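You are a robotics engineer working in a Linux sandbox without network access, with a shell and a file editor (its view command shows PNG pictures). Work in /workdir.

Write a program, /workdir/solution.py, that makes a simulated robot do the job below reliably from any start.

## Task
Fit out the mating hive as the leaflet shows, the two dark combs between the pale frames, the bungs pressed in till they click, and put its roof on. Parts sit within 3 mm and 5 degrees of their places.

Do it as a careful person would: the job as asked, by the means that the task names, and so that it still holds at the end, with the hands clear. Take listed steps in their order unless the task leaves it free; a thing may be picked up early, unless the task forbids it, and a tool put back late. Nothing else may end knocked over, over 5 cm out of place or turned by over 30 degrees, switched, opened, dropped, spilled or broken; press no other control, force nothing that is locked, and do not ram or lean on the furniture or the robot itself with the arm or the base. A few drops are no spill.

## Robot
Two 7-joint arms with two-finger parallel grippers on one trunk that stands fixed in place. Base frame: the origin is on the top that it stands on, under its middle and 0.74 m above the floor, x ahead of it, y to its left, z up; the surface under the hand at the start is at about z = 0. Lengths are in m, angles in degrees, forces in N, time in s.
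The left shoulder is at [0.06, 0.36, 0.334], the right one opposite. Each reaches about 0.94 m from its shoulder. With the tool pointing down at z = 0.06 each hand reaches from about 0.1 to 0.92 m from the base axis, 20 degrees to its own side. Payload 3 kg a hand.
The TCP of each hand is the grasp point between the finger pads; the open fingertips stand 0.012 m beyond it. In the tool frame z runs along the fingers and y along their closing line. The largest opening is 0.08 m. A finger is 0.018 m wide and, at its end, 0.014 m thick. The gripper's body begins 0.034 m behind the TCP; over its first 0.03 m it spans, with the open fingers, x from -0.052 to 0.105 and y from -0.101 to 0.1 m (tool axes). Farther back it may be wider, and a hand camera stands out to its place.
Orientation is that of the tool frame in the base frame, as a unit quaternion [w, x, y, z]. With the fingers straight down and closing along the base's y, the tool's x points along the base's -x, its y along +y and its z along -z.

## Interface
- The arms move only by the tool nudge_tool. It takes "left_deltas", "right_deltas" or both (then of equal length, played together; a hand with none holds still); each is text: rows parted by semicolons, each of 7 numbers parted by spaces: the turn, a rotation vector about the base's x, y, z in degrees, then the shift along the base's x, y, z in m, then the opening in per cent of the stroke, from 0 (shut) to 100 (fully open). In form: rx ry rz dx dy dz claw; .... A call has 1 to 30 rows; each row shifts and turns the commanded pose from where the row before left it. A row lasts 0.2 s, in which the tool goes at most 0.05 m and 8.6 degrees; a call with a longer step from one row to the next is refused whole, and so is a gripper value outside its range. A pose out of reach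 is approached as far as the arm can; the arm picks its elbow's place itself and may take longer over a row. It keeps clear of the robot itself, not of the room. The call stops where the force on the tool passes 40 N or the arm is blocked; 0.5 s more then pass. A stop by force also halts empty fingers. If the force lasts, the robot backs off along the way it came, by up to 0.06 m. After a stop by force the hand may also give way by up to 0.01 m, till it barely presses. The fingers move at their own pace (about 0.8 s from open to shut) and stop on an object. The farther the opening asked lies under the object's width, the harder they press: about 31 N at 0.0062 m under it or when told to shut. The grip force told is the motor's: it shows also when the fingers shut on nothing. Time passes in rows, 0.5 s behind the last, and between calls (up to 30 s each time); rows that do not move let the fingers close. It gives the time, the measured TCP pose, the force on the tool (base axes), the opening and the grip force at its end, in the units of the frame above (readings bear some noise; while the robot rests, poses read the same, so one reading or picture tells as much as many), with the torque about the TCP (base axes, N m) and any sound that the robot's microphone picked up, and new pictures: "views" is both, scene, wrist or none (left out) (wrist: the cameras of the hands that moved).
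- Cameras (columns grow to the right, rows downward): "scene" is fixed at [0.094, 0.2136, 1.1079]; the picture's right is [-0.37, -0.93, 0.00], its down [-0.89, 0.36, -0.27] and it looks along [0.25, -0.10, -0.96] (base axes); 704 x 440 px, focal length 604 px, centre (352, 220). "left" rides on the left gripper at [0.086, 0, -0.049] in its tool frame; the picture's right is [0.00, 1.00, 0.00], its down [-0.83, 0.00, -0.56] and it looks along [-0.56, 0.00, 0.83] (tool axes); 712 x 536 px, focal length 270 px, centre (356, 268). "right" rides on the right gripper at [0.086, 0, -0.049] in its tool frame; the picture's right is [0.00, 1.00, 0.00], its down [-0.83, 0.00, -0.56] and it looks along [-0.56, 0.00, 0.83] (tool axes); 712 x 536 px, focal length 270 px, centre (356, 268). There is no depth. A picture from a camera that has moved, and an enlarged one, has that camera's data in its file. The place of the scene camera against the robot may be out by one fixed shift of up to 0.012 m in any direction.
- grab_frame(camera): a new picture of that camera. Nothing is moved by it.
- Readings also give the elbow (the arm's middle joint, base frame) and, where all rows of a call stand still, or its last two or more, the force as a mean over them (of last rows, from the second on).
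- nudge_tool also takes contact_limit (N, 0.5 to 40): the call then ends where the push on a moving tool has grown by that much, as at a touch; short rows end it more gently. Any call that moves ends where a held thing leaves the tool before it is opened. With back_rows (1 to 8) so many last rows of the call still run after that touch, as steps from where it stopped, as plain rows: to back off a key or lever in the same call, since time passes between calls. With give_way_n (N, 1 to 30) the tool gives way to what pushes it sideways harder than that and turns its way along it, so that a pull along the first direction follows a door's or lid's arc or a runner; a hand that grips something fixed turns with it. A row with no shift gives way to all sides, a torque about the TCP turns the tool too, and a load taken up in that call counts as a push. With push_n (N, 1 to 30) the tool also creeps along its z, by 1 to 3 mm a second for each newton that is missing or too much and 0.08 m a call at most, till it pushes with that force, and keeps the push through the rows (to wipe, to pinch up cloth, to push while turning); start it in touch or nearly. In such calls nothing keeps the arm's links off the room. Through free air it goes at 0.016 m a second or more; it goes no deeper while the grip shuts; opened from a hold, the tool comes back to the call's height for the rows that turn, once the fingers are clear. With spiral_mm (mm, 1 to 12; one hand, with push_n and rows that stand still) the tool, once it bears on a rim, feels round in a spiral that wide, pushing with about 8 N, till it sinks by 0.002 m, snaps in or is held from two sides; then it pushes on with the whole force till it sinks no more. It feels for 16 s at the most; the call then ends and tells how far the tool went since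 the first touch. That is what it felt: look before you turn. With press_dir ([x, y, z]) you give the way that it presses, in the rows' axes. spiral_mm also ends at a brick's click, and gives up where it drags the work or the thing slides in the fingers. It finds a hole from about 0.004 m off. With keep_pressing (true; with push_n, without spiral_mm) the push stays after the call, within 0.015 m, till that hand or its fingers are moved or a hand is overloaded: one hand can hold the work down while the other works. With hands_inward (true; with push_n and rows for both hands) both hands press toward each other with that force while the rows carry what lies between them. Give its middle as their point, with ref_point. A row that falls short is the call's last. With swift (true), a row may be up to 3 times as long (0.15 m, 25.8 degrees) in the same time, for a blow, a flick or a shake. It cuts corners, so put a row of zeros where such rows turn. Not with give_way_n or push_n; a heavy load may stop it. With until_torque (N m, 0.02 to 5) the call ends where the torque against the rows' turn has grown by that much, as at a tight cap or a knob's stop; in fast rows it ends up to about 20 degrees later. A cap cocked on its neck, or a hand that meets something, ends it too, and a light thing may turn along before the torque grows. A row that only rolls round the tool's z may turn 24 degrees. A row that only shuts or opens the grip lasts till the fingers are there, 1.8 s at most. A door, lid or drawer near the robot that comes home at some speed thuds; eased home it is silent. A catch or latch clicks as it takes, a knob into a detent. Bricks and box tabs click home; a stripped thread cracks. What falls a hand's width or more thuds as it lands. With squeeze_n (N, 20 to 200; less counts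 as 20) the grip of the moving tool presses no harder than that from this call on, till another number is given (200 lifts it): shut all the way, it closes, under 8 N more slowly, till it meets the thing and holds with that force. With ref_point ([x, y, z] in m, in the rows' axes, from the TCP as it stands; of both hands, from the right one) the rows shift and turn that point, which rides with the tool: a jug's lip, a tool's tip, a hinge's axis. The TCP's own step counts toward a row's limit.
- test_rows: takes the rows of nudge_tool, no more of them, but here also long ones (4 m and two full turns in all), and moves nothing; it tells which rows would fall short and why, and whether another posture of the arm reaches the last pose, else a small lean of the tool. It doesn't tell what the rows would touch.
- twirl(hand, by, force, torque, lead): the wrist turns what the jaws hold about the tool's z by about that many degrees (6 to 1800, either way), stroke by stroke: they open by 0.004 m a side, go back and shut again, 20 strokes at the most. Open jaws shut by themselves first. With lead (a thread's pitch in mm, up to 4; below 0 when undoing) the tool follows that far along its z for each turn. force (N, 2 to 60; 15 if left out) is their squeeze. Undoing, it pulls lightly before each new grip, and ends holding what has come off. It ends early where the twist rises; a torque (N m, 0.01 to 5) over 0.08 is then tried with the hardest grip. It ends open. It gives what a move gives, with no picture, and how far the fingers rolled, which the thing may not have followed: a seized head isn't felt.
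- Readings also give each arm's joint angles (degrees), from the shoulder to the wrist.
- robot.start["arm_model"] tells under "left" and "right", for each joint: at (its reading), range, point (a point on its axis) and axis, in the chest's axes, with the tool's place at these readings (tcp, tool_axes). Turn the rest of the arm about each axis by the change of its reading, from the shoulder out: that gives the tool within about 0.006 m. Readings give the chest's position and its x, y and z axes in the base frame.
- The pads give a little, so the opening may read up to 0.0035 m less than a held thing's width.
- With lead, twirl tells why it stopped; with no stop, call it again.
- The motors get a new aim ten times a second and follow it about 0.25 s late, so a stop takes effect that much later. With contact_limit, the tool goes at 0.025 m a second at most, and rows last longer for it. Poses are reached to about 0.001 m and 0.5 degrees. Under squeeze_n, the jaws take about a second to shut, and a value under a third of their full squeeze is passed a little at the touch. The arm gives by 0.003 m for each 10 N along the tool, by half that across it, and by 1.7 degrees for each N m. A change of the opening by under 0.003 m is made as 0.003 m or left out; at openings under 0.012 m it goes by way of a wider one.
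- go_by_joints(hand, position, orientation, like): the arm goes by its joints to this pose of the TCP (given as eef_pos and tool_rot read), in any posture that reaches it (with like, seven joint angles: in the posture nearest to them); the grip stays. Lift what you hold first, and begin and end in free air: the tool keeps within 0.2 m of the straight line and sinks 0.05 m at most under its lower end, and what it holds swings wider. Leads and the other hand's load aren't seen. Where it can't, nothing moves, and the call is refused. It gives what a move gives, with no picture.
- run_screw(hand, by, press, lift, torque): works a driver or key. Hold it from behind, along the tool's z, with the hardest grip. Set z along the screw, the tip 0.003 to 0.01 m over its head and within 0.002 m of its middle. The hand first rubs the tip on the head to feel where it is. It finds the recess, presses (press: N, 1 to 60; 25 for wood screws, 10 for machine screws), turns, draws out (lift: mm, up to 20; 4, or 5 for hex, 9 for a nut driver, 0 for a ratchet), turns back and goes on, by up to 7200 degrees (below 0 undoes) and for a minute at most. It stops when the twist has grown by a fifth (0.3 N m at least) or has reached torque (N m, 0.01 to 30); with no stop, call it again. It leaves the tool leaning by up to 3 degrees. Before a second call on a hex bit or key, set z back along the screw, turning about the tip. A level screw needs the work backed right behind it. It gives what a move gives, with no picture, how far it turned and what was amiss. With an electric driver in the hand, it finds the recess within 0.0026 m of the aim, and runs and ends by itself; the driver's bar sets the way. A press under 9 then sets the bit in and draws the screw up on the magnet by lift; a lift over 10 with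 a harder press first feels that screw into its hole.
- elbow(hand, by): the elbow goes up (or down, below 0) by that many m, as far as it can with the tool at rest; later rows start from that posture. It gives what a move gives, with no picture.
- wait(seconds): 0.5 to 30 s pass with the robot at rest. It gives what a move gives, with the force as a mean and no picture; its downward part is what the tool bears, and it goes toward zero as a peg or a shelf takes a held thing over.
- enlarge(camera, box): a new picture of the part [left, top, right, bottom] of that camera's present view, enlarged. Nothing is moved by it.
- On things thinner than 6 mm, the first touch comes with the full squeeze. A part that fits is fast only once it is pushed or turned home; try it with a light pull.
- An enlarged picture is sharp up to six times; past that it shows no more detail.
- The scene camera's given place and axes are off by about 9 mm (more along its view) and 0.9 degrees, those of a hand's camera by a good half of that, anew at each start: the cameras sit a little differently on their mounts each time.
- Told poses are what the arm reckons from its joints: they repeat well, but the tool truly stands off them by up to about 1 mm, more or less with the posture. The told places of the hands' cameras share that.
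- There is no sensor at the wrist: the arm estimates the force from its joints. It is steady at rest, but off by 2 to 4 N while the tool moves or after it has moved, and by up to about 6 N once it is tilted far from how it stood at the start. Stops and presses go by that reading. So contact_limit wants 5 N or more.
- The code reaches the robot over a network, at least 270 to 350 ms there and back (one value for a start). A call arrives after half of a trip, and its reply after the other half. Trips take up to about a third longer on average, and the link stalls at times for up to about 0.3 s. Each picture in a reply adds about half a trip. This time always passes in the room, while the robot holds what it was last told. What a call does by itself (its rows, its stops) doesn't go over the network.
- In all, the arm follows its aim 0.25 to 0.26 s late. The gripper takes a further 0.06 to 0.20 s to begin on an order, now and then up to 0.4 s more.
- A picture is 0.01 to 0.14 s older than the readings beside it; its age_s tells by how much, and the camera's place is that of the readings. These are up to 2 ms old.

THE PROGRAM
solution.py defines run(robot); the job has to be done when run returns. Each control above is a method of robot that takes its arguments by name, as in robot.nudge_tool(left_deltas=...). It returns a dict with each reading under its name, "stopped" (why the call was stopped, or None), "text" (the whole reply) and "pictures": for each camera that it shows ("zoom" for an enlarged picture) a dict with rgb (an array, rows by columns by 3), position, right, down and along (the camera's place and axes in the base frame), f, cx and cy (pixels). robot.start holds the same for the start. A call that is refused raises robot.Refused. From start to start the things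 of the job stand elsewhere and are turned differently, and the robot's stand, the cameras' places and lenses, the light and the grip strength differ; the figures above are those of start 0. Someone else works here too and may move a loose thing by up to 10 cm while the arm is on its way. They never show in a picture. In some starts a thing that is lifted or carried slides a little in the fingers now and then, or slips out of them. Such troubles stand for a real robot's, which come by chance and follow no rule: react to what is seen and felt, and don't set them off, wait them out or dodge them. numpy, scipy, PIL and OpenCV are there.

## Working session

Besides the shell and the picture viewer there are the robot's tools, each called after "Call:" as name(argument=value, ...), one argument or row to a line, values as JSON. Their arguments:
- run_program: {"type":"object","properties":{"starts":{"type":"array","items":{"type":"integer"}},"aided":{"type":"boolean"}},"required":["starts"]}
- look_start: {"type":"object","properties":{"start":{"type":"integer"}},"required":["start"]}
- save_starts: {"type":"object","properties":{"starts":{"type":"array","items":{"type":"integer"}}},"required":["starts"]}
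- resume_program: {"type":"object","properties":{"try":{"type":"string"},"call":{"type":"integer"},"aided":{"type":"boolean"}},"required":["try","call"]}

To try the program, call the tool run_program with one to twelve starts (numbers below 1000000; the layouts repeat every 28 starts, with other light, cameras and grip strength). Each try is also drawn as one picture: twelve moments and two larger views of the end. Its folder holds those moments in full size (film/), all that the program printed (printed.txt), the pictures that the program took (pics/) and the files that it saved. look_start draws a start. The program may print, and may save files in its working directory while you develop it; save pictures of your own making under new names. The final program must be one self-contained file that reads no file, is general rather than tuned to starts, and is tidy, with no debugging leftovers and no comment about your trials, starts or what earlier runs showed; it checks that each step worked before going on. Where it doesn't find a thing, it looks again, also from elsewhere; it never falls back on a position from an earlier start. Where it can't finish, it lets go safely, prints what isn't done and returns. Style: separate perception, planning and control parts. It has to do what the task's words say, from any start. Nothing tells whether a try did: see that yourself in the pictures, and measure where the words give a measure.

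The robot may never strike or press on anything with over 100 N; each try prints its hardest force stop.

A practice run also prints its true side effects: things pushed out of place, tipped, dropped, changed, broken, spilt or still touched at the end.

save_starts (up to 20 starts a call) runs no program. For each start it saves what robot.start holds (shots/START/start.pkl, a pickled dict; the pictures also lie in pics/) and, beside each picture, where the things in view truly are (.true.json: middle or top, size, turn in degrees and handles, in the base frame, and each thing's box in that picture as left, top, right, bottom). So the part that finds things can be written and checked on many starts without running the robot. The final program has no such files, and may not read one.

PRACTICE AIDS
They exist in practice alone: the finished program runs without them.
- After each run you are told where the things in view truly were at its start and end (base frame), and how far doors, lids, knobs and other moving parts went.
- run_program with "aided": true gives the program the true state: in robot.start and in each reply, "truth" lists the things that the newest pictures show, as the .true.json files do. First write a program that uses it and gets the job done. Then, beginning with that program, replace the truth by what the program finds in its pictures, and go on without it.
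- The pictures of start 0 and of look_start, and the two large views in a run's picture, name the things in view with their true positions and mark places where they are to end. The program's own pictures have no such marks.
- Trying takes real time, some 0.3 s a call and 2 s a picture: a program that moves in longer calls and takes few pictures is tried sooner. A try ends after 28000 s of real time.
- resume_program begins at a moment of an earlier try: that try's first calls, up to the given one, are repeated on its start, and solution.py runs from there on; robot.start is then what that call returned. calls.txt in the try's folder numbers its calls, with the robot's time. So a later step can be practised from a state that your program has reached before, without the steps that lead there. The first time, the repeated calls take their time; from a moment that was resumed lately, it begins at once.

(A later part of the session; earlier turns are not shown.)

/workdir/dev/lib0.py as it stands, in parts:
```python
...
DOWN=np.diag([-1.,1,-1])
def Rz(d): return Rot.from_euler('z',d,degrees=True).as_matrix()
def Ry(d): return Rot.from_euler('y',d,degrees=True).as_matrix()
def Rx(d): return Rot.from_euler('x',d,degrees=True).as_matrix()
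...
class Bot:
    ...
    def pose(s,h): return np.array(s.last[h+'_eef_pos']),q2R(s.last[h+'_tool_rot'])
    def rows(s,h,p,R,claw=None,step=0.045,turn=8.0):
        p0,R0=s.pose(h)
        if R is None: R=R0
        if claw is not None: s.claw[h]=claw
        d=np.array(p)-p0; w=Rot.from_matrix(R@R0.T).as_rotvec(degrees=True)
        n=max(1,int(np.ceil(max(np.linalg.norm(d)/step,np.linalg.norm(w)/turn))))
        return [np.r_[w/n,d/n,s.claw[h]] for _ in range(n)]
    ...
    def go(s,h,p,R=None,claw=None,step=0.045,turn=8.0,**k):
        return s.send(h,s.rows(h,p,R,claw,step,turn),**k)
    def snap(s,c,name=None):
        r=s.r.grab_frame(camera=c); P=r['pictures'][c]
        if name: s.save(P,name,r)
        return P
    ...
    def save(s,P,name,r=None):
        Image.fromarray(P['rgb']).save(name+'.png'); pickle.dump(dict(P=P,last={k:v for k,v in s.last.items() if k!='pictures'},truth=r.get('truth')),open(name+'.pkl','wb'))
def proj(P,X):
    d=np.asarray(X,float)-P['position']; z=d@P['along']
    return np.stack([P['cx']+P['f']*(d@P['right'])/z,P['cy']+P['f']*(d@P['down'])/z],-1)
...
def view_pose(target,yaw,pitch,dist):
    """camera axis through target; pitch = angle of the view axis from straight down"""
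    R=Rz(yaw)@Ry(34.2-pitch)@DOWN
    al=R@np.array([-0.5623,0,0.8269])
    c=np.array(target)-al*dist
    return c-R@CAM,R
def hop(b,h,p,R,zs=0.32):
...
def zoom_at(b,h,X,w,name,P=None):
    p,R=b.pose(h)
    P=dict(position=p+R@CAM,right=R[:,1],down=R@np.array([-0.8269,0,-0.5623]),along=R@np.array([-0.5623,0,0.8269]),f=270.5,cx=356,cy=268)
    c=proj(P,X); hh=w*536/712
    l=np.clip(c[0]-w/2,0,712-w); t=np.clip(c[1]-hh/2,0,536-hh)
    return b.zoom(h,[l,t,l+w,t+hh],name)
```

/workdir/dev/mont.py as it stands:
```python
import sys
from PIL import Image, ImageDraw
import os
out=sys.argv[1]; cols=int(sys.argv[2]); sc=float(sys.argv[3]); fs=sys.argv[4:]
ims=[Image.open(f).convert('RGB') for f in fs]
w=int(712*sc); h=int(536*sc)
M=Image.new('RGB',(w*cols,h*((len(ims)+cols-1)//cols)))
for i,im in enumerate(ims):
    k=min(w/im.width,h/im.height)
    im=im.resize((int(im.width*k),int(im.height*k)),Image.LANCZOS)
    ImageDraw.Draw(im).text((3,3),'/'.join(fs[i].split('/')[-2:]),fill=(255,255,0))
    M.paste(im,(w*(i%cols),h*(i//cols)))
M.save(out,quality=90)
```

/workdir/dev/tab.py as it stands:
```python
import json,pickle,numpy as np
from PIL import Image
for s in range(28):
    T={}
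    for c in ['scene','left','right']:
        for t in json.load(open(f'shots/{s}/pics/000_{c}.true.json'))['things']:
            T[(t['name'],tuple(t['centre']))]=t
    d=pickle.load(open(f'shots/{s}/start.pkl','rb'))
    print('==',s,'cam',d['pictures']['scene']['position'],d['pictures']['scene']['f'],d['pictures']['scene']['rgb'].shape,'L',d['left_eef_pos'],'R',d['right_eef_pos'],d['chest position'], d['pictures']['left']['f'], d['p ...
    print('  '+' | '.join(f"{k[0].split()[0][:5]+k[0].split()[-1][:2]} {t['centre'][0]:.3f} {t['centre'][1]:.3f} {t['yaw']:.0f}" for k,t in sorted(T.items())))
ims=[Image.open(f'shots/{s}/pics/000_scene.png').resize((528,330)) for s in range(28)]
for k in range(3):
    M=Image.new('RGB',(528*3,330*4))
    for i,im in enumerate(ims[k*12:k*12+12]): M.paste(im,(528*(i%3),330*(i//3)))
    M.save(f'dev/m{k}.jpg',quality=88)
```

View /workdir/dev/a.jpg

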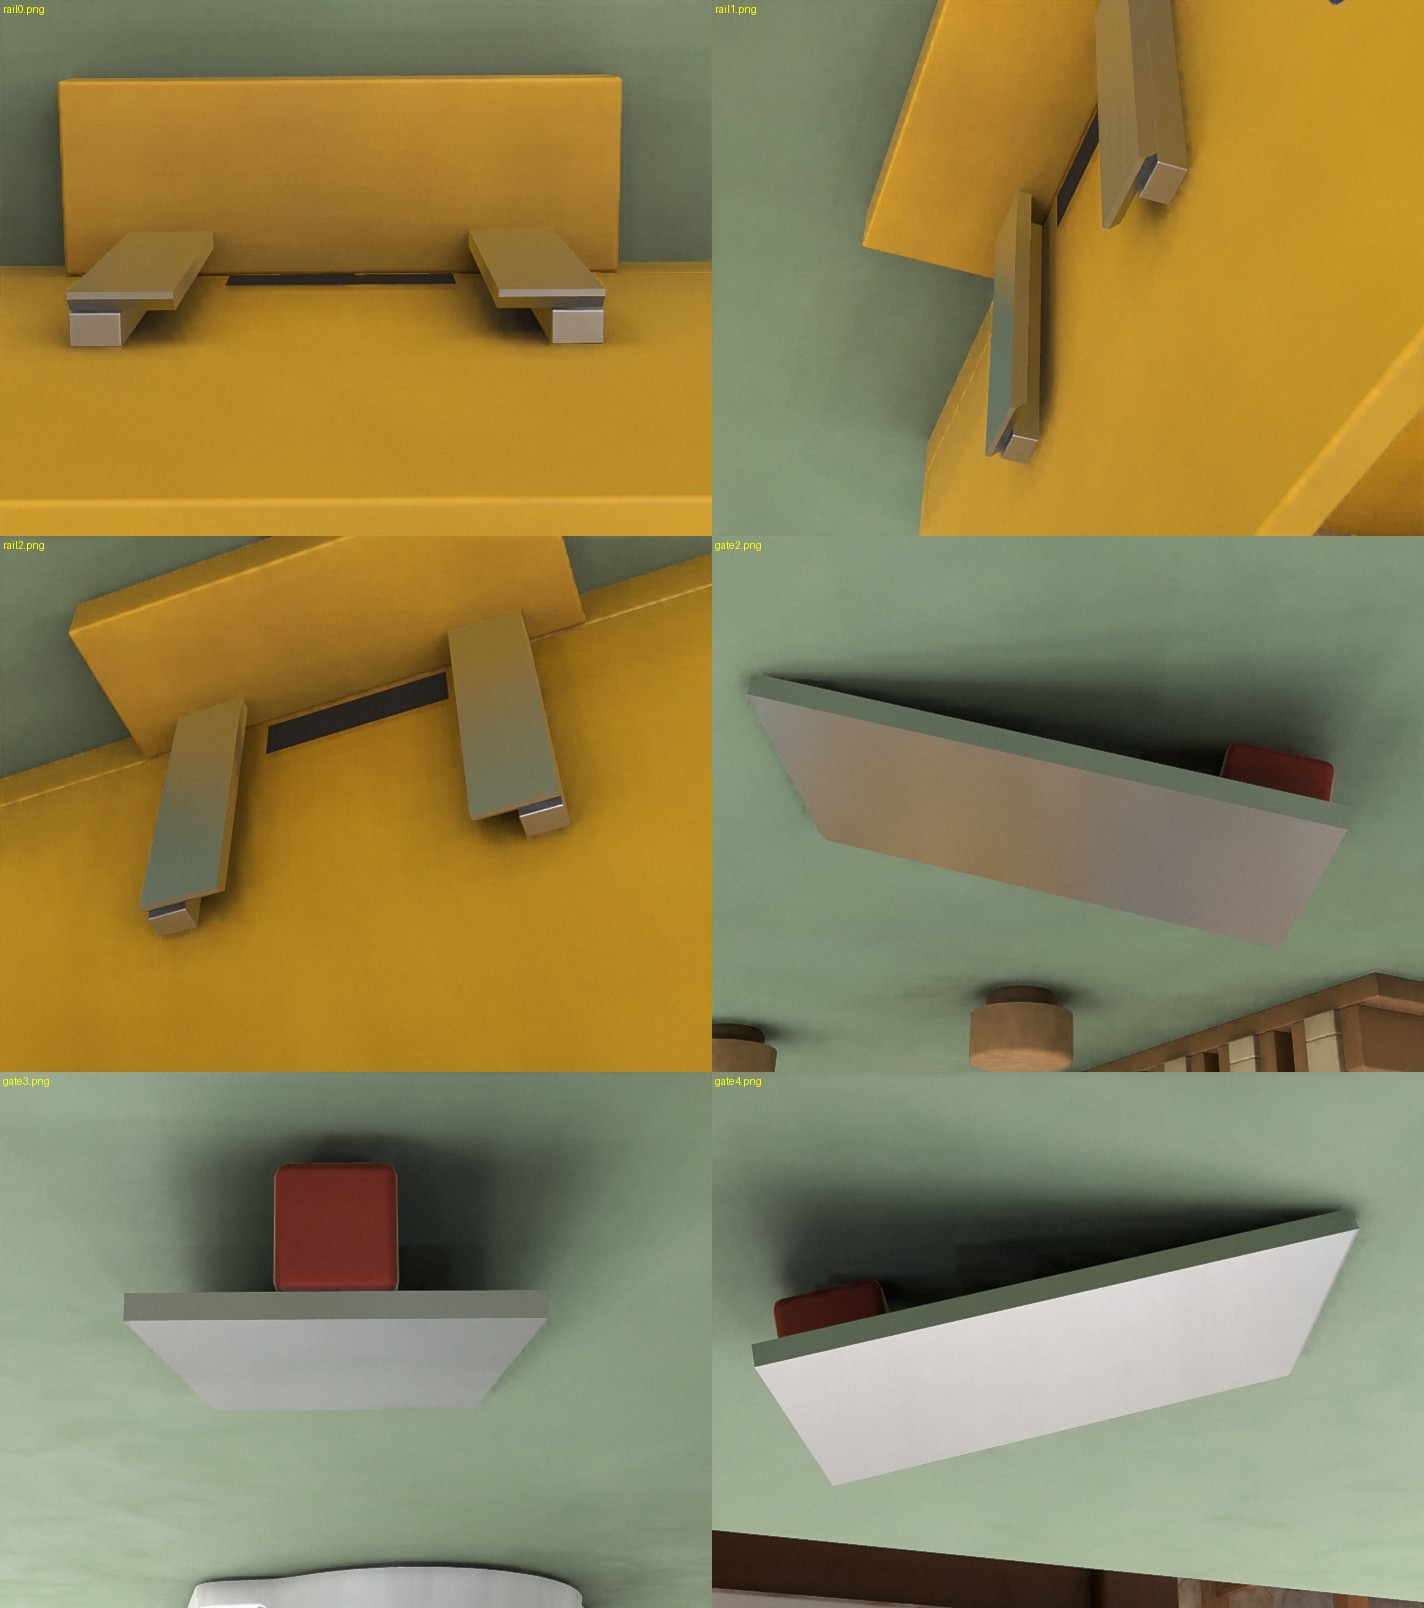

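View /workdir/dev/b.jpg

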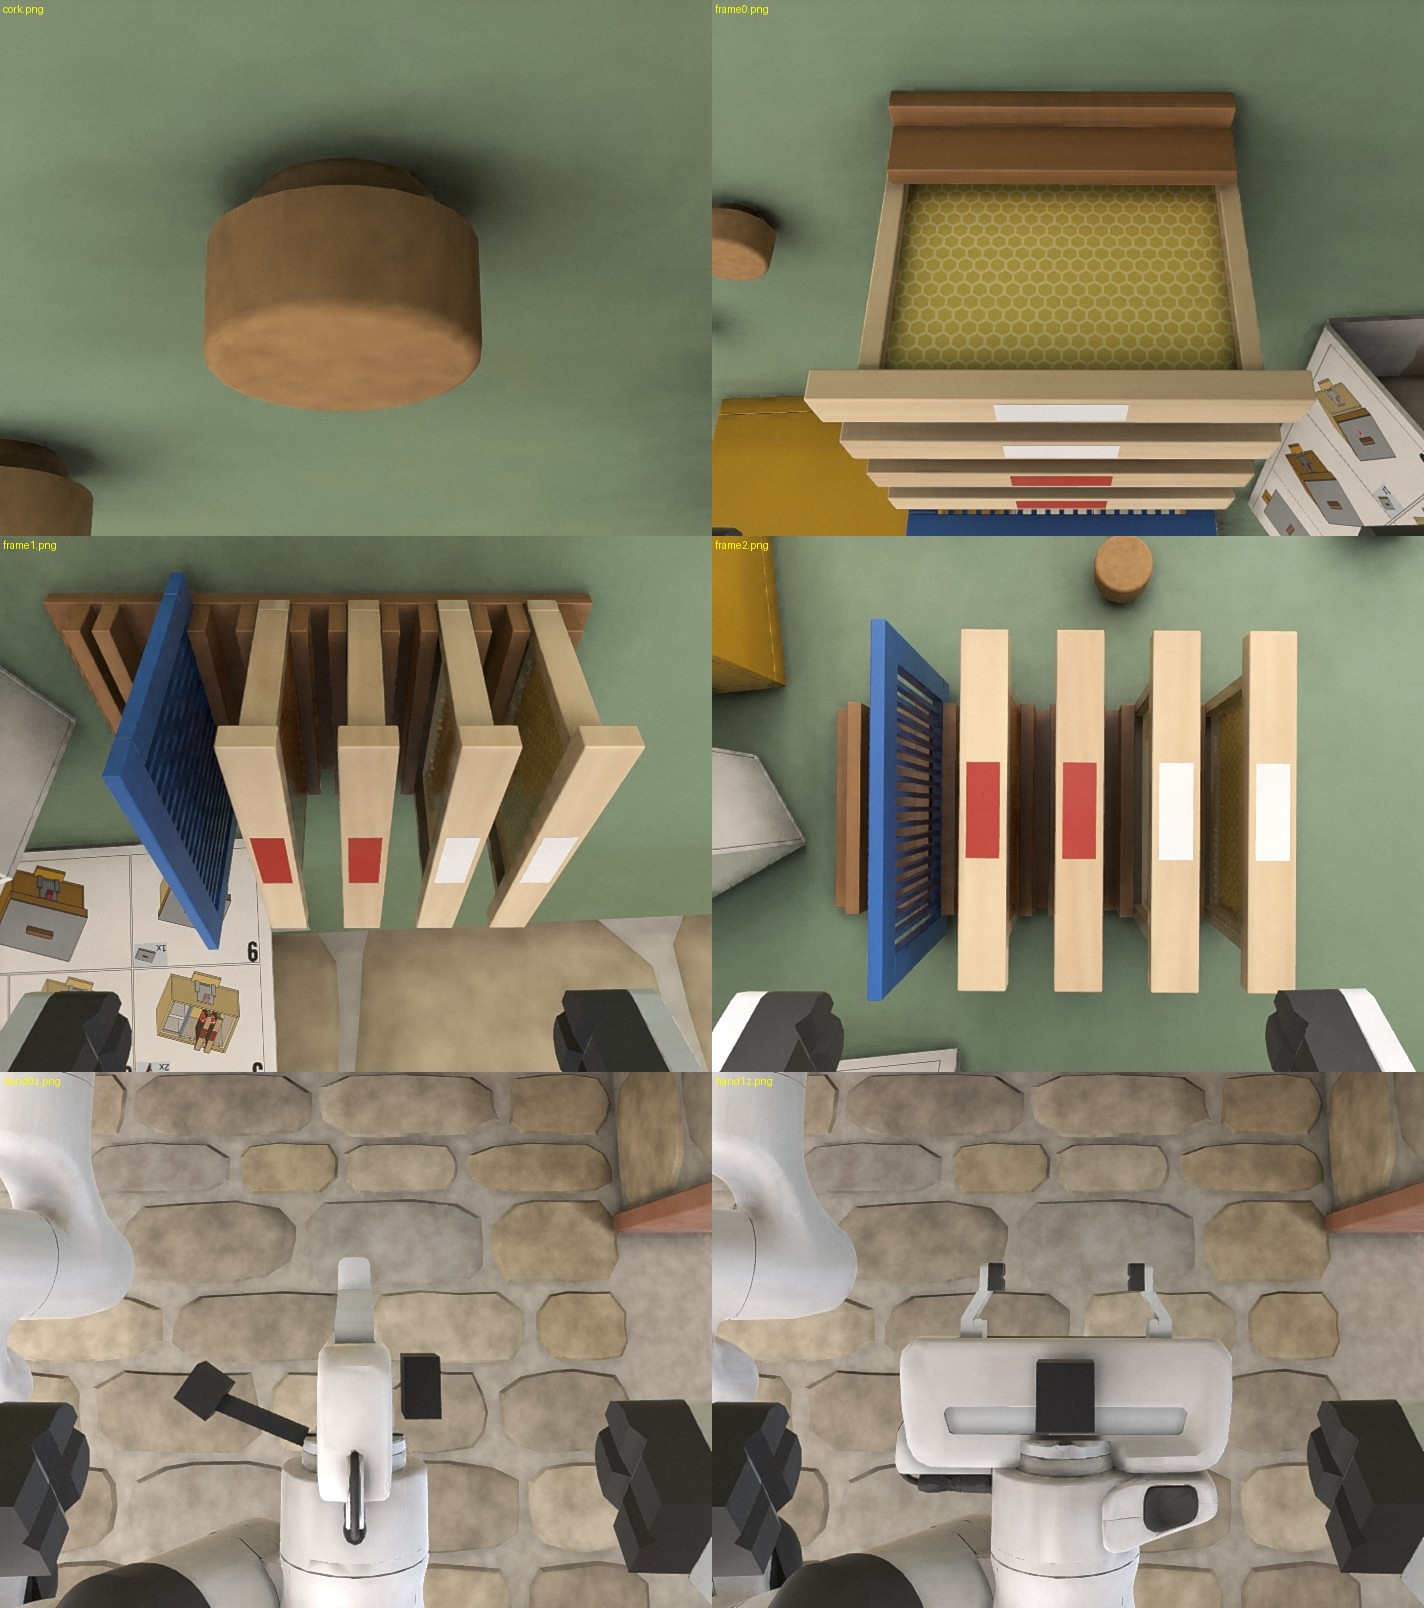

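```bash
cd /workdir
cat > dev/meas.py <<'E'
import numpy as np, pickle, cv2
from scipy.spatial.transform import Rotation as Rot
from scipy.optimize import least_squares
from lib0 import *
def load(f):
    d=pickle.load(open(f+'.pkl','rb')); return d['P']
def cam(P,c):
    R=np.stack([P['right'],P['down'],P['along']],1); u,s,vt=np.linalg.svd(R); R=u@vt
    return P['position']+R@c[:3], R@Rot.from_rotvec(c[3:6]).as_matrix()
def pr(P,c,X):
    p,R=cam(P,c); d=(np.asarray(X,float)-p)@R
    x=d[...,:2]/d[...,2:]
    k=1.0
    if len(c)>6: k=(1+c[6])*(1+c[7]*(x**2).sum(-1,keepdims=True))
    return x*k*P['f']+[P['cx']-.5,P['cy']-.5]
def ray(P,c,uv):
    p,R=cam(P,c); return p,R@np.r_[(np.array(uv)-[P['cx']-.5,P['cy']-.5])/P['f'],1]
def onplane(P,c,uv,axis,val):
    p,d=ray(P,c,uv); return p+d*(val-p[axis])/d[axis]
def tri(obs,c):
    A=np.zeros((3,3));b=np.zeros(3)
    for P,uv in obs:
        p,d=ray(P,c,uv); d/=np.linalg.norm(d); M=np.eye(3)-np.outer(d,d); A+=M;b+=M@p
    X=np.linalg.solve(A,b)
    return X.round(4),[np.round(pr(P,c,X)-uv,1).tolist() for P,uv in obs]
def find(P,uv,n,r):
    s=np.arange(-r-1,r+1.01,.25); t=np.stack([-n[:,1],n[:,0]],1)
    im=cv2.GaussianBlur(P['rgb'].astype(np.float32),(0,0),0.6); pf=0
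    for a in (-2,-1,0,1,2):
        q=(uv[:,None]+s[None,:,None]*n[:,None]+a*t[:,None]).astype(np.float32)
        pf=pf+cv2.remap(im,q[...,0],q[...,1],cv2.INTER_CUBIC)/5
    g=np.linalg.norm(pf[:,8:]-pf[:,:-8],axis=2); s=s[4:-4]
    i=np.argmax(g*np.exp(-.5*(s/r)**2),1)
    for _ in range(4):
        j=np.clip(i[:,None]+[-1,0,1],0,len(s)-1); i=j[np.arange(len(i)),np.argmax(np.take_along_axis(g,j,1),1)]
    return s[i],g[np.arange(len(i)),i]*((i>0)&(i<len(s)-1))
def draw(P,c,E,out,sc=2):
    im=cv2.resize(P['rgb'],None,fx=sc,fy=sc,interpolation=cv2.INTER_CUBIC)[...,::-1].copy()
    for a,b in E:
        q=(pr(P,c,np.linspace(a,b,max(3,int(np.linalg.norm(np.subtract(a,b))/0.002))))+.5)*sc-.5
        for u in q:
            if np.abs(u).max()<5000: cv2.circle(im,tuple((u*16).astype(int)),12,(255,0,255),-1,cv2.LINE_AA,4)
    cv2.imwrite(out,im)
def rect(x0,x1,y0,y1,z):
    c=[(x0,y0,z),(x1,y0,z),(x1,y1,z),(x0,y1,z)]; return [(c[i],c[(i+1)%4]) for i in range(4)]
E
cat > dev/cal1.py <<'E'
from meas import *
V=[load(f'../runs/005_start2/hive{i}{z}') for i in range(6) for z in ('','z')]
def edges(x):
    cx,cy,yaw,a,b,z,w=x[8:15]
    E=np.array(rect(-b,b,-a,a,z))
    return E@Rz(yaw).T+[cx,cy,0]
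x=np.r_[np.zeros(8),0.325,0,0,0.127,0.082,0.137,0.006]
ts=np.linspace(.05,.95,25)[:,None]
def pts(x): 
    E=edges(x); return np.concatenate([a+(b-a)*ts for a,b in E]),np.concatenate([np.tile(b-a,(25,1)) for a,b in E])
def yellow(P,q):
    q=q.astype(np.float32); c=cv2.remap(P['rgb'].astype(np.float32),q[None,:,0],q[None,:,1],1)[0]
    return (c[:,2]<0.5*c[:,0])&(c[:,1]>.6*c[:,0])
for r in (14,10,6,3,2,2):
    obs=[]
    X,T=pts(x)
    for P in V:
        uv=pr(P,x[:8],X); t=pr(P,x[:8],X+1e-3*T)-uv; t/=np.linalg.norm(t,axis=1)[:,None]; n=np.stack([-t[:,1],t[:,0]],1)
        s,g=find(P,uv,n,r*P['f']/270); q=uv+s[:,None]*n
        ok=(g>15)&(yellow(P,q+3*n)!=yellow(P,q-3*n))&(q>5).all(1)&(q<[705,530]).all(1)
        out=np.sign(((uv-pr(P,x[:8],X.mean(0)))*n).sum(1))[:,None]*n
        ok&=yellow(P,q-3*out)
        obs.append((P,ok,q,n))
    for free in ([0,1,2,3,4,5,8,9,10],list(range(14))) if r<4 else ([0,1,2,3,4,5,8,9,10],):
        def res(y):
            z=x.copy(); z[free]=y; X,_=pts(z)
            return np.concatenate([(((pr(P,z[:8],X)-q)*n).sum(1))[ok]*270/P['f'] for P,ok,q,n in obs])
        o=least_squares(res,x[free],loss='cauchy',f_scale=.3,x_scale=1e-3); x[free]=o.x
        print(r,len(o.fun),np.median(abs(o.fun)).round(3),x.round(4).tolist())
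np.save('c2left.npy',x[:6])
draw(V[1],x[:8],edges(x),'a.png')
E
cd dev; python3 cal1.py
```

```text
14 515 0.156 [0.0045, 0.0007, 0.0004, 0.0084, -0.0065, 0.0182, 0.0, 0.0, 0.3253, -0.0003, -0.9538, 0.127, 0.082, 0.137, 0.006]
10 596 0.155 [0.0045, 0.0006, 0.0004, 0.0082, -0.0065, 0.0181, 0.0, 0.0, 0.3253, -0.0003, -0.9362, 0.127, 0.082, 0.137, 0.006]
6 897 0.163 [0.0044, 0.0003, 0.0002, 0.0073, -0.0063, 0.017, 0.0, 0.0, 0.3253, -0.0004, -0.8482, 0.127, 0.082, 0.137, 0.006]
3 969 0.148 [0.0044, 0.0004, 0.0002, 0.0074, -0.0064, 0.0161, 0.0, 0.0, 0.3253, -0.0004, -0.8028, 0.127, 0.082, 0.137, 0.006]
3 969 0.114 [0.0044, 0.0003, -0.0073, 0.0071, -0.006, 0.0166, -0.006, -0.0007, 0.3253, -0.0004, -0.8401, 0.1312, 0.0848, 0.1382, 0.006]
2 941 0.112 [0.0045, 0.0002, -0.0073, 0.0065, -0.0063, 0.0171, -0.006, -0.0007, 0.3252, -0.0004, -0.8677, 0.1312, 0.0848, 0.1382, 0.006]
2 941 0.11 [0.0045, 0.0001, -0.008, 0.006, -0.0064, 0.017, -0.004, -0.0008, 0.3252, -0.0004, -0.8613, 0.1313, 0.0848, 0.1382, 0.006]
2 944 0.107 [0.0045, 0.0, -0.008, 0.0059, -0.0061, 0.0167, -0.004, -0.0008, 0.3252, -0.0004, -0.8353, 0.1313, 0.0848, 0.1382, 0.006]
2 944 0.11 [0.0044, 0.0001, -0.0079, 0.0061, -0.006, 0.0167, -0.0047, -0.0006, 0.3252, -0.0004, -0.8367, 0.1314, 0.0849, 0.1382, 0.006]
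```

```bash
cd /workdir/dev; sed -i 's/for free in (\[0,1,2,3,4,5,8,9,10\],list(range(14))) if r<4 else (\[0,1,2,3,4,5,8,9,10\],):/for free in ([0,1,2,3,4,5,8,9,10,12,13],) if r<4 else ([0,1,2,3,4,5,8,9],):/' cal1.py; python3 cal1.py; python3 mont.py a.jpg 2 1.1 ../runs/005_start2/hive{0,1,2,4}z.png
```

```text
14 515 0.191 [0.0028, 0.0013, 0.0003, 0.0108, 0.0002, 0.0028, 0.0, 0.0, 0.3254, -0.0004, 0.0, 0.127, 0.082, 0.137, 0.006]
10 594 0.202 [0.0027, 0.0012, 0.0003, 0.0103, 0.0004, 0.0029, 0.0, 0.0, 0.3254, -0.0004, 0.0, 0.127, 0.082, 0.137, 0.006]
6 872 0.19 [0.0029, 0.0009, 0.0002, 0.0095, -0.0007, 0.0033, 0.0, 0.0, 0.3253, -0.0004, 0.0, 0.127, 0.082, 0.137, 0.006]
3 967 0.131 [0.0045, 0.0002, -0.0004, 0.0064, -0.0068, 0.0161, 0.0, 0.0, 0.3253, -0.0004, -0.8182, 0.127, 0.0821, 0.1376, 0.006]
2 941 0.122 [0.0045, 0.0002, -0.0005, 0.0062, -0.0065, 0.0157, 0.0, 0.0, 0.3253, -0.0005, -0.7908, 0.127, 0.0821, 0.1376, 0.006]
2 942 0.116 [0.0045, 0.0001, -0.0005, 0.0061, -0.0066, 0.0156, 0.0, 0.0, 0.3253, -0.0005, -0.7801, 0.127, 0.0821, 0.1376, 0.006]
```

View /workdir/dev/a.png

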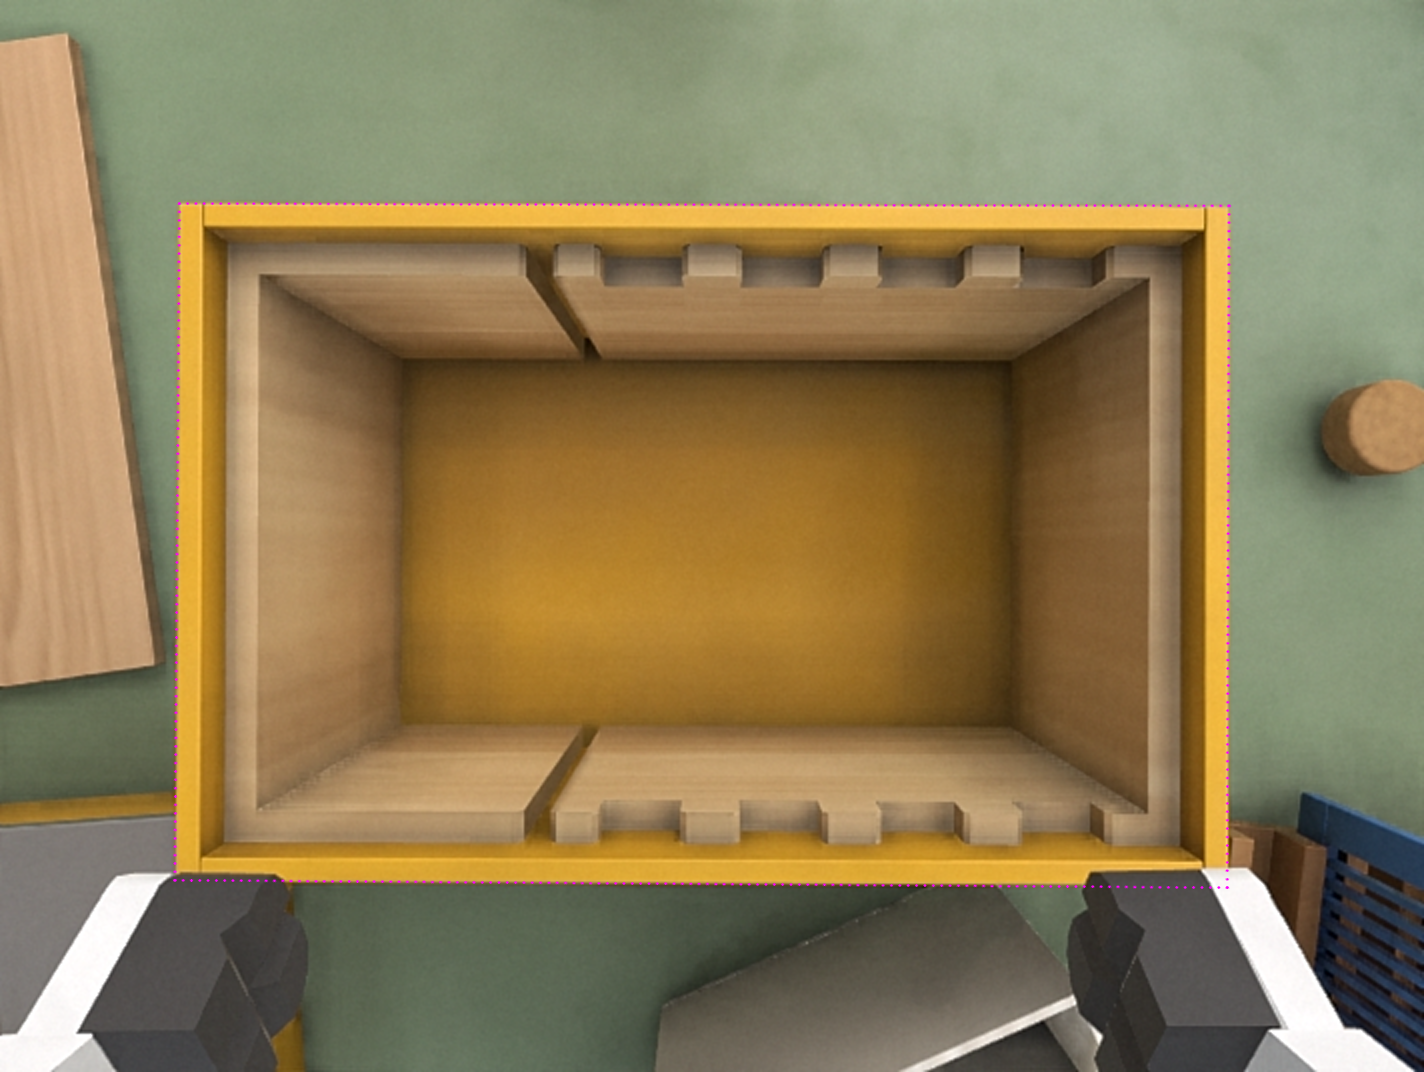

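```bash
cd /workdir/dev; cat > m2.py <<'E'
from meas import *
c=np.array([0.0045, 0.0001, -0.0005, 0.0061, -0.0066, 0.0156]); H=np.array([0.3253,-0.0005,0.0006]); R=Rz(-0.78)
P=load('../runs/005_start2/hive0z')
def f(u,v,z,P=P,k=2): return (((onplane(P,c,((u+.5)/k-.5,(v+.5)/k-.5),2,z+H[2])-H)@R)*1000).round(1)
print('rim in',[f(*q,.137) for q in [(204,226),(1204,230),(203,857),(1200,862)]])
for z in (.124,.125,.126): print('liner out',[f(*q,z) for q in [(229,242),(1182,247),(226,841),(1179,846)]])
z=.125
print('liner in',[f(*q,z) for q in [(260,275),(1149,280),(258,808),(1147,813)]])
for z in (.010,.012,.014): print('floor',[f(*q,z) for q in [(402,359),(1012,362),(402,725),(1011,728)]])
print('teeth',[f(u,262,.125)[1] for u in (521,526,553,557,598,688,738,828,877,968,1019,1112)])
for z in (.113,.115): print('notch',[f(u,286,z)[:2] for u in (603,683,742,823,882,962,1022,1097)])
print('groove',[f(u,727,.012) for u in (582,599)])
r0=load('../runs/005_start2/rail0');r1=load('../runs/005_start2/rail1');r2=load('../runs/005_start2/rail2')
def t(*o):
    X,e=tri(o,c); return ((X-H)@R*1000).round(1),e
print('post top L outer wall',t((r0,(70,347)),(r1,(1007-712+16,463)),(r2,(163,936-536))))
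print('post top R outer wall',t((r0,(603,343)),(r1,(1187-712,170)),(r2,(569,825-536))))
print('post top R inner wall',t((r0,(553,343)),(r1,(1168-712,205)),(r2,(528,837-536))))
print('post top R inner front',t((r0,(553,311)),(r1,(1140-712,193)),(r2,(519,816-536))))
print('lip R top inner',t((r0,(499,290)),(r1,(1103-712,224)),(r2,(470,815-536))))
print('lip R top inner b',t((r0,(499,296)),(r1,(1108-712,227)),(r2,(473,821-536))))
print('lip L top inner',t((r0,(173,292)),(r2,(219,886-536))))
print('lip L top outer',t((r0,(67,292)),(r2,(140,905-536))))
print('lip L bot inner',t((r0,(213,232)),(r2,(243,700-536))))
print('lip R bot inner',t((r0,(469,231)),(r2,(449,633-536))))
print('board L',t((r0,(59,82)),(r2,(69,632-536)),(r1,(864-712,243))))
print('board wall R',t((r0,(618,271)),(r2,(584,623-536))))
E
python3 m2.py
```

```text
rim in [array([ -76.6, -120.8,  137. ]), array([-76.2, 121.2, 137. ]), array([  76.5, -120.1,  137. ]), array([ 76. , 120.7, 137. ])]
liner out [array([ -76.7, -121.4,  124. ]), array([-76. , 122.1, 124. ]), array([  76.7, -121.1,  124. ]), array([ 76.3, 121.8, 124. ])]
liner out [array([ -76.4, -120.9,  125. ]), array([-75.7, 121.7, 125. ]), array([  76.4, -120.6,  125. ]), array([ 76. , 121.3, 125. ])]
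liner out [array([ -76.1, -120.3,  126. ]), array([-75.4, 121.2, 126. ]), array([  76. , -120.1,  126. ]), array([ 75.7, 120.9, 126. ])]
liner in [array([ -68. , -112.9,  125. ]), array([-67.3, 113.3, 125. ]), array([  67.9, -112.5,  125. ]), array([ 67.7, 113.2, 125. ])]
floor [array([ -68.3, -114.4,   10. ]), array([-67.9, 113.7,  10. ]), array([  68.8, -113.6,   10. ]), array([ 68.5, 113.8,  10. ])]
floor [array([ -67.9, -113.7,   12. ]), array([-67.5, 113.1,  12. ]), array([  68.4, -112.9,   12. ]), array([ 68.2, 113.2,  12. ])]
floor [array([ -67.5, -113.1,   14. ]), array([-67.2, 112.5,  14. ]), array([  68. , -112.3,   14. ]), array([ 67.8, 112.6,  14. ])]
teeth [np.float64(-46.2), np.float64(-44.9), np.float64(-38.0), np.float64(-37.0), np.float64(-26.5), np.float64(-3.6), np.float64(9.1), np.float64(32.0), np.float64(44.4), np.float64(67.5), np.float64(80.4), np.float64(104.0)]
notch [array([-68.6, -26.7]), array([-68.7,  -5.3]), array([-68.7,  10.4]), array([-68.8,  32. ]), array([-68.8,  47.8]), array([-68.9,  69. ]), array([-68.9,  85. ]), array([-69. , 104.9])]
notch [array([-68.1, -26.4]), array([-68.1,  -5.2]), array([-68.2,  10.4]), array([-68.2,  31.8]), array([-68.3,  47.4]), array([-68.3,  68.5]), array([-68.4,  84.4]), array([-68.4, 104.1])]
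groove [array([ 68.7, -45.9,  12. ]), array([ 68.7, -39.6,  12. ])]
post top L outer wall (array([-82.4, -38.4,  70.8]), [[1.5, -2.7], [2.5, -0.1], [-2.1, 0.8]])
post top R outer wall (array([-82.3,  37. ,  70.8]), [[-0.2, -1.2], [0.9, -0.1], [-0.2, 0.4]])
post top R inner wall (array([-82.4,  29.9,  71. ]), [[0.1, -1.0], [0.8, -0.2], [-0.4, 0.4]])
post top R inner front (array([-86.8,  29.8,  70.2]), [[-0.7, -0.9], [1.1, 1.0], [0.7, -0.7]])
lip R top inner (array([-89.9,  22.2,  70.2]), [[-0.3, -0.9], [0.9, 0.5], [0.2, -0.3]])
lip R top inner b (array([-89.1,  22.3,  70.8]), [[0.7, -0.6], [1.1, 0.9], [-0.6, -0.8]])
lip L top inner (array([-89.7, -23.7,  70. ]), [[0.9, 0.5], [-0.8, -0.1]])
lip L top outer (array([-89.7, -39.1,  69.2]), [[-0.1, -0.1], [0.1, 0.0]])
lip L bot inner (array([-89.8, -23.8,  13. ]), [[1.3, 0.7], [-1.2, -0.1]])
lip R bot inner (array([-89.6,  22.2,  12.3]), [[1.3, 0.6], [-1.2, -0.1]])
board L (array([-116.5,  -50.9,   10.9]), [[0.8, 1.1], [-0.6, -0.4], [-0.4, 0.2]])
board wall R (array([-82.3,  48.9,  12.7]), [[0.2, 0.1], [-0.2, -0.0]])
```

```bash
cd /workdir/dev; cat > m3.py <<'E'
from meas import *
c=np.array([0.0036, 0.0006, 0.0, 0.008, -0.003, 0.009])
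L=lambda n:load('../runs/005_start2/'+n)
g0,g2,g3,g4=[L(f'gate{i}') for i in (0,2,3,4)]
# gate: fit pose and knob by hand-picked corners; frame: x across, y out of the face (knob +), z along to the top
def corners(x):
    Rm=Rot.from_rotvec(x[3:6]).as_matrix()@Rz(114)@Rx(-76)
    return lambda p:x[:3]+Rm@np.array(p)
print(g3['f'],[onplane(g3,c,q,2,0.0276).round(4) for q in [(126,1320-1072),(547,1318-1072)]])
A=[onplane(g3,c,q,2,0.0276) for q in [(126,248),(547,246)]]; print(np.linalg.norm(A[0]-A[1]))
print('px/mm',(547-126)/60, 'knob w',(398-275)/7.05)
ck=L('cork'); 
d=np.linalg.norm(ck['position']-[0.363,0.339,0.02]); print('cork d',(482-204)*d/ck['f'])
F=L('frame2')
def f(u,v,z): return ((onplane(F,c,(u-712,v-536),2,z)-[0.501,0.297,0])@Rz(-6)*1000).round(1)
print('bar',[f(*q,.108) for q in [(1057,630),(1104,630),(1054,991),(1102,992)]])
print('label',[f(*q,.108) for q in [(1063,762),(1097,762),(1062,858),(1096,858)]])
print('excl',[f(*q,.12) for q in [(871,620),(885,620),(868,1000),(881,1000)]])
F0=L('frame0')
def f0(u,v,y):
    p,d=ray(F0,c,(u-712,v)); p=(p-[0.51,0.376,0])@Rz(-6); d=d@Rz(-6); return ((p+d*(y-p[1])/d[1])*1000).round(1)
print('bar side',[f0(*q,.01) for q in [(810,370),(1311,370),(805,399),(1317,401)]])
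print('post',[f0(*q,.007) for q in [(858,369),(881,369),(1243,369),(1264,369),(888,183),(903,183)]])
F1=L('frame1')
def f1(u,v,x):
    p,d=ray(F1,c,(u,v-536)); p=(p-[0.499,0.277,0])@Rz(-6); d=d@Rz(-6); return ((p+d*(x-p[0])/d[0])*1000).round(1)
print('rack',[f1(*q,-.06) for q in [(48,594),(46,604),(591,601),(72,603),(90,603),(62,630),(78,630),(103,603),(120,603),(93,630),(110,630),(188,632),(204,632),(236,632),(253,632)]])
print('post',[f1(*q,-.063) for q in [(349,600),(379,600),(349,726),(389,726)]])
# right camera, start 0
L0=lambda n:load('../runs/004_start0/'+n); z6=np.zeros(6)
Fe=L0('feeder_topz')
pts=np.array([onplane(Fe,z6,(u,v-1072),2,.105) for u,v in [(166,1221),(580,1260),(562,1454),(154,1418),(174,1230),(571,1268),(554,1445),(164,1409),(356,1249),(391,1252),(377,1428),(342,1425)]])
print('feeder',((pts-pts[:4].mean(0))@Rz(-5)*1000).round(1)[:,:2].tolist())
E
python3 m3.py; cd ../runs/005_start2;  python3 ../../dev/mont.py ../../dev/a.jpg 2 1 gate0.png hive4.png hive2.png hand1.png
```

```text
1069.9 [array([0.334 , 0.5425, 0.0276]), array([0.3578, 0.4864, 0.0276])]
0.06094298674214324
px/mm 7.016666666666667 knob w 17.4468085106383
cork d 0.03398408255879713
bar [array([-73.9,  -8.7, 108. ]), array([-73.8,  10.9, 108. ]), array([ 76.2, -10.8, 108. ]), array([ 76.6,   9.1, 108. ])]
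label [array([-18.8,  -6.5, 108. ]), array([-18.8,   7.6, 108. ]), array([ 21.1,  -7.1, 108. ]), array([ 21.1,   7. , 108. ])]
excl [array([-74.4, -81.9, 120. ]), array([-74.4, -76.4, 120. ]), array([ 75.3, -83.5, 120. ]), array([ 75.3, -78.4, 120. ])]
bar side [array([-73.8,  10. ,  98.9]), array([ 75.6,  10. , 100.1]), array([-73.7,  10. , 108.1]), array([ 75.7,  10. , 109.8])]
post [array([-60.4,   7. ,  97.4]), array([-53.5,   7. ,  97.5]), array([56.1,  7. , 98.3]), array([62.5,  7. , 98.4]), array([-59.7,   7. ,  27.1]), array([-54.5,   7. ,  27.1])]
rack [array([ -60. , -125.4,    0. ]), array([ -60. , -123.8,    7.8]), array([-60. , 122.8,  10.9]), array([ -60. , -112.1,    7.3]), array([ -60. , -103.9,    7.5]), array([ -60. , -110.6,   26.9]), array([ -60. , -103.6,   27.1]), array([-60. , -97.9,   7.6]), array([-60. , -90.2,   7.8]), array([-60. , -97.1,  27.2]), array([-60. , -89.7,  27.4]), array([-60. , -55.5,  29.4]), array([-60. , -48.6,  29.6]), array([-60. , -34.8,  29.9]), array([-60. , -27.4,  30. ])]
post [array([-63. ,  13.9,  12.2]), array([-63. ,  27.3,  12.5]), array([-63. ,  13.8,  89. ]), array([-63. ,  28.2,  89.2])]
feeder [[-30.7, -65.4], [-30.8, 65.1], [30.4, 65.5], [31.0, -65.2], [-28.1, -62.7], [-28.0, 62.5], [27.8, 62.7], [27.9, -62.3], [-27.6, -5.4], [-27.7, 5.6], [27.6, 5.8], [27.7, -5.4]]
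```

View /workdir/dev/a.jpg

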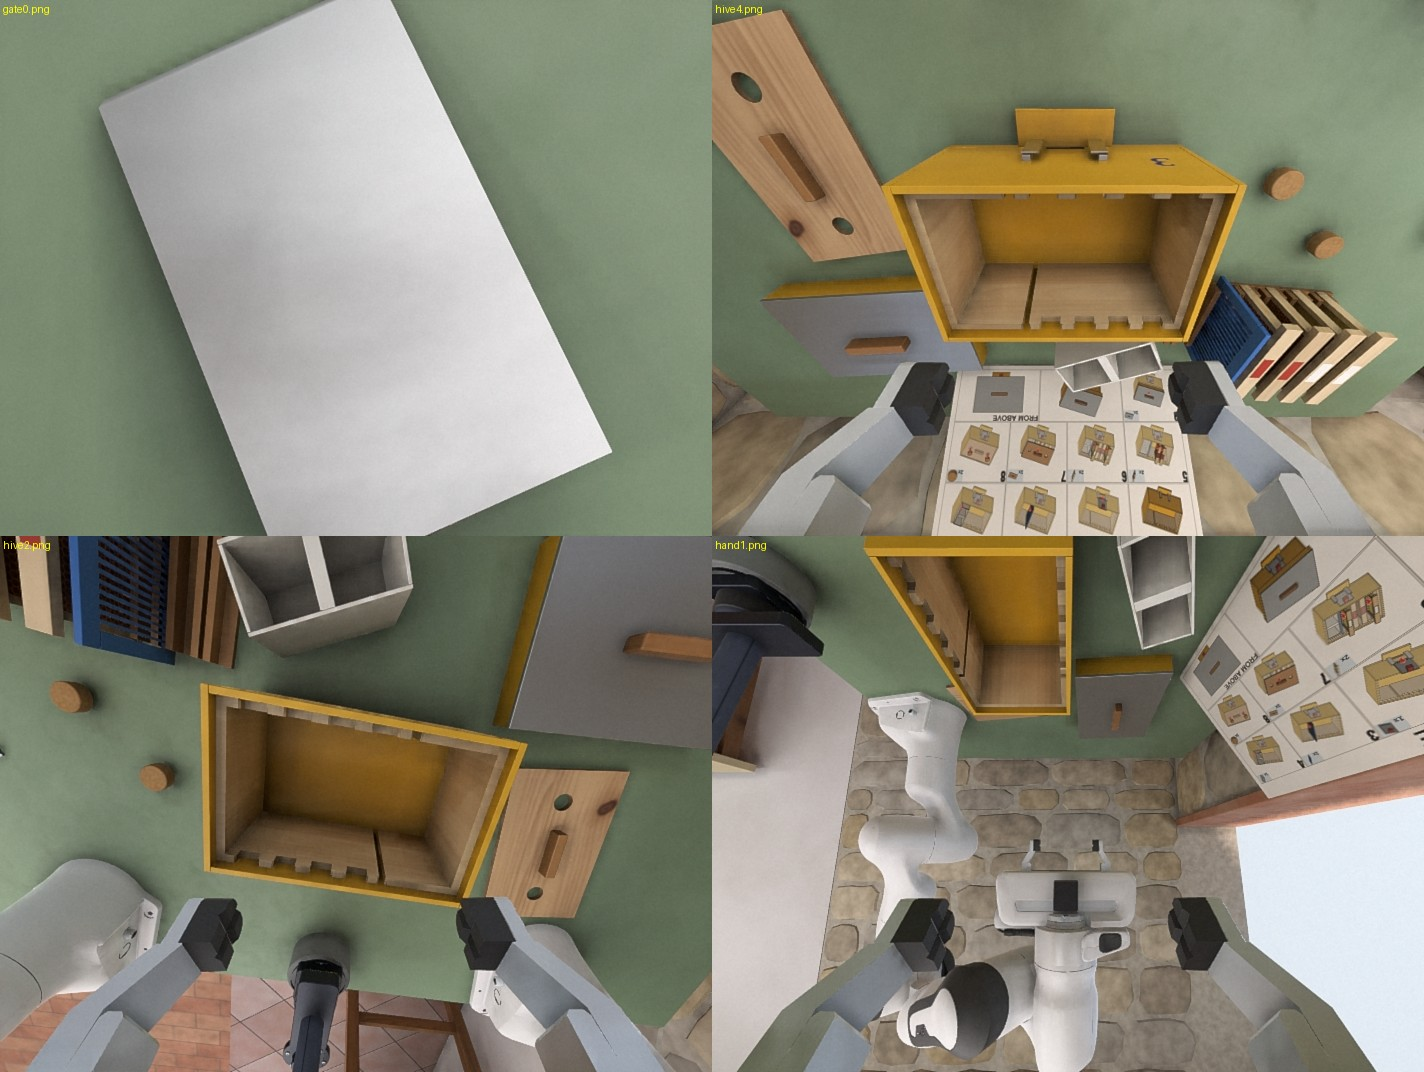

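```bash
cd /workdir
cat dev/lib0.py > solution.py; cat >> solution.py <<'E'
def test(b,h,way):
    p0,R0=b.pose(h); rows=[]
    for p,R in way:
        w=Rot.from_matrix(R@R0.T).as_rotvec(degrees=True); rows.append(np.r_[w,np.array(p)-p0,100]); p0,R0=np.array(p),R
    t='; '.join(' '.join(f'{v:.5f}' for v in r) for r in rows)
    t0=time.time(); r=b.r.test_rows(**{h+'_deltas':t})
    print('TEST',h,np.round(way[-1][0],3),round(time.time()-t0,1),list(r.keys()),r['text'])
def run(robot):
    b=Bot(robot)
    C=np.array([0.156,-0.551,0.01]); Ro=np.array([0.459,-0.557,0.04])
    for yaw in (3,-177+360):
        test(b,'right',[([0.35,-0.55,0.3],Rz(yaw/2)@DOWN),([0.156,-0.551,0.25],Rz(yaw)@DOWN),([0.156,-0.551,0.018],Rz(yaw)@DOWN)])
    for yaw in (90,-90):
        test(b,'right',[([0.275,-0.25,0.3],Rz(yaw)@DOWN),([0.275,-0.25,0.143],Rz(yaw)@DOWN)])
    for j,(X,yaw,pitch,d) in enumerate([(Ro,0,0,0.3),(Ro,0,50,0.3),(Ro,90,50,0.3),(C,90,5,0.3),(C,180,40,0.3),(C,130,55,0.25)]):
        p,R=view_pose(X,yaw,pitch,d)
        if yaw>=130: hop(b,'right',p,Rz(-50)@R)
        hop(b,'right',p,R); zoom_at(b,'right',X,320,f'v{j}')
    hop(b,'right',np.array([0.45,-0.45,0.45]),Rz(60)@DOWN)
    hop(b,'right',np.array([0.45,-0.45,0.45]),Ry(30)@DOWN); b.snap('right','over')
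    for az,r,z in [(-45,0.45,0.4),(-20,0.45,0.45),(0,0.4,0.55),(20,0.35,0.65)]:
        hop(b,'right',np.array([0.06+r*np.cos(np.radians(az)),-0.36+r*np.sin(np.radians(az)),z]),Rz(az)@DOWN)
        test(b,'left',[([0.3,0,0.25],DOWN),([0.179,-0.25,0.25],DOWN),([0.179,-0.25,0.17],DOWN),([0.179,-0.25,0.105],DOWN)])
    hop(b,'right',np.array([0.45,-0.65,0.4]),Rz(-30)@DOWN)
    b.go('left',[0.3,0,0.25],DOWN); b.go('left',[0.179,-0.25,0.25],DOWN); print(b.last['text']); b.go('left',[0.179,-0.25,0.17],DOWN); print(b.last['text'])
    b.snap('scene','scene'); b.snap('left','ins')
E
```

```text
(no output)
```

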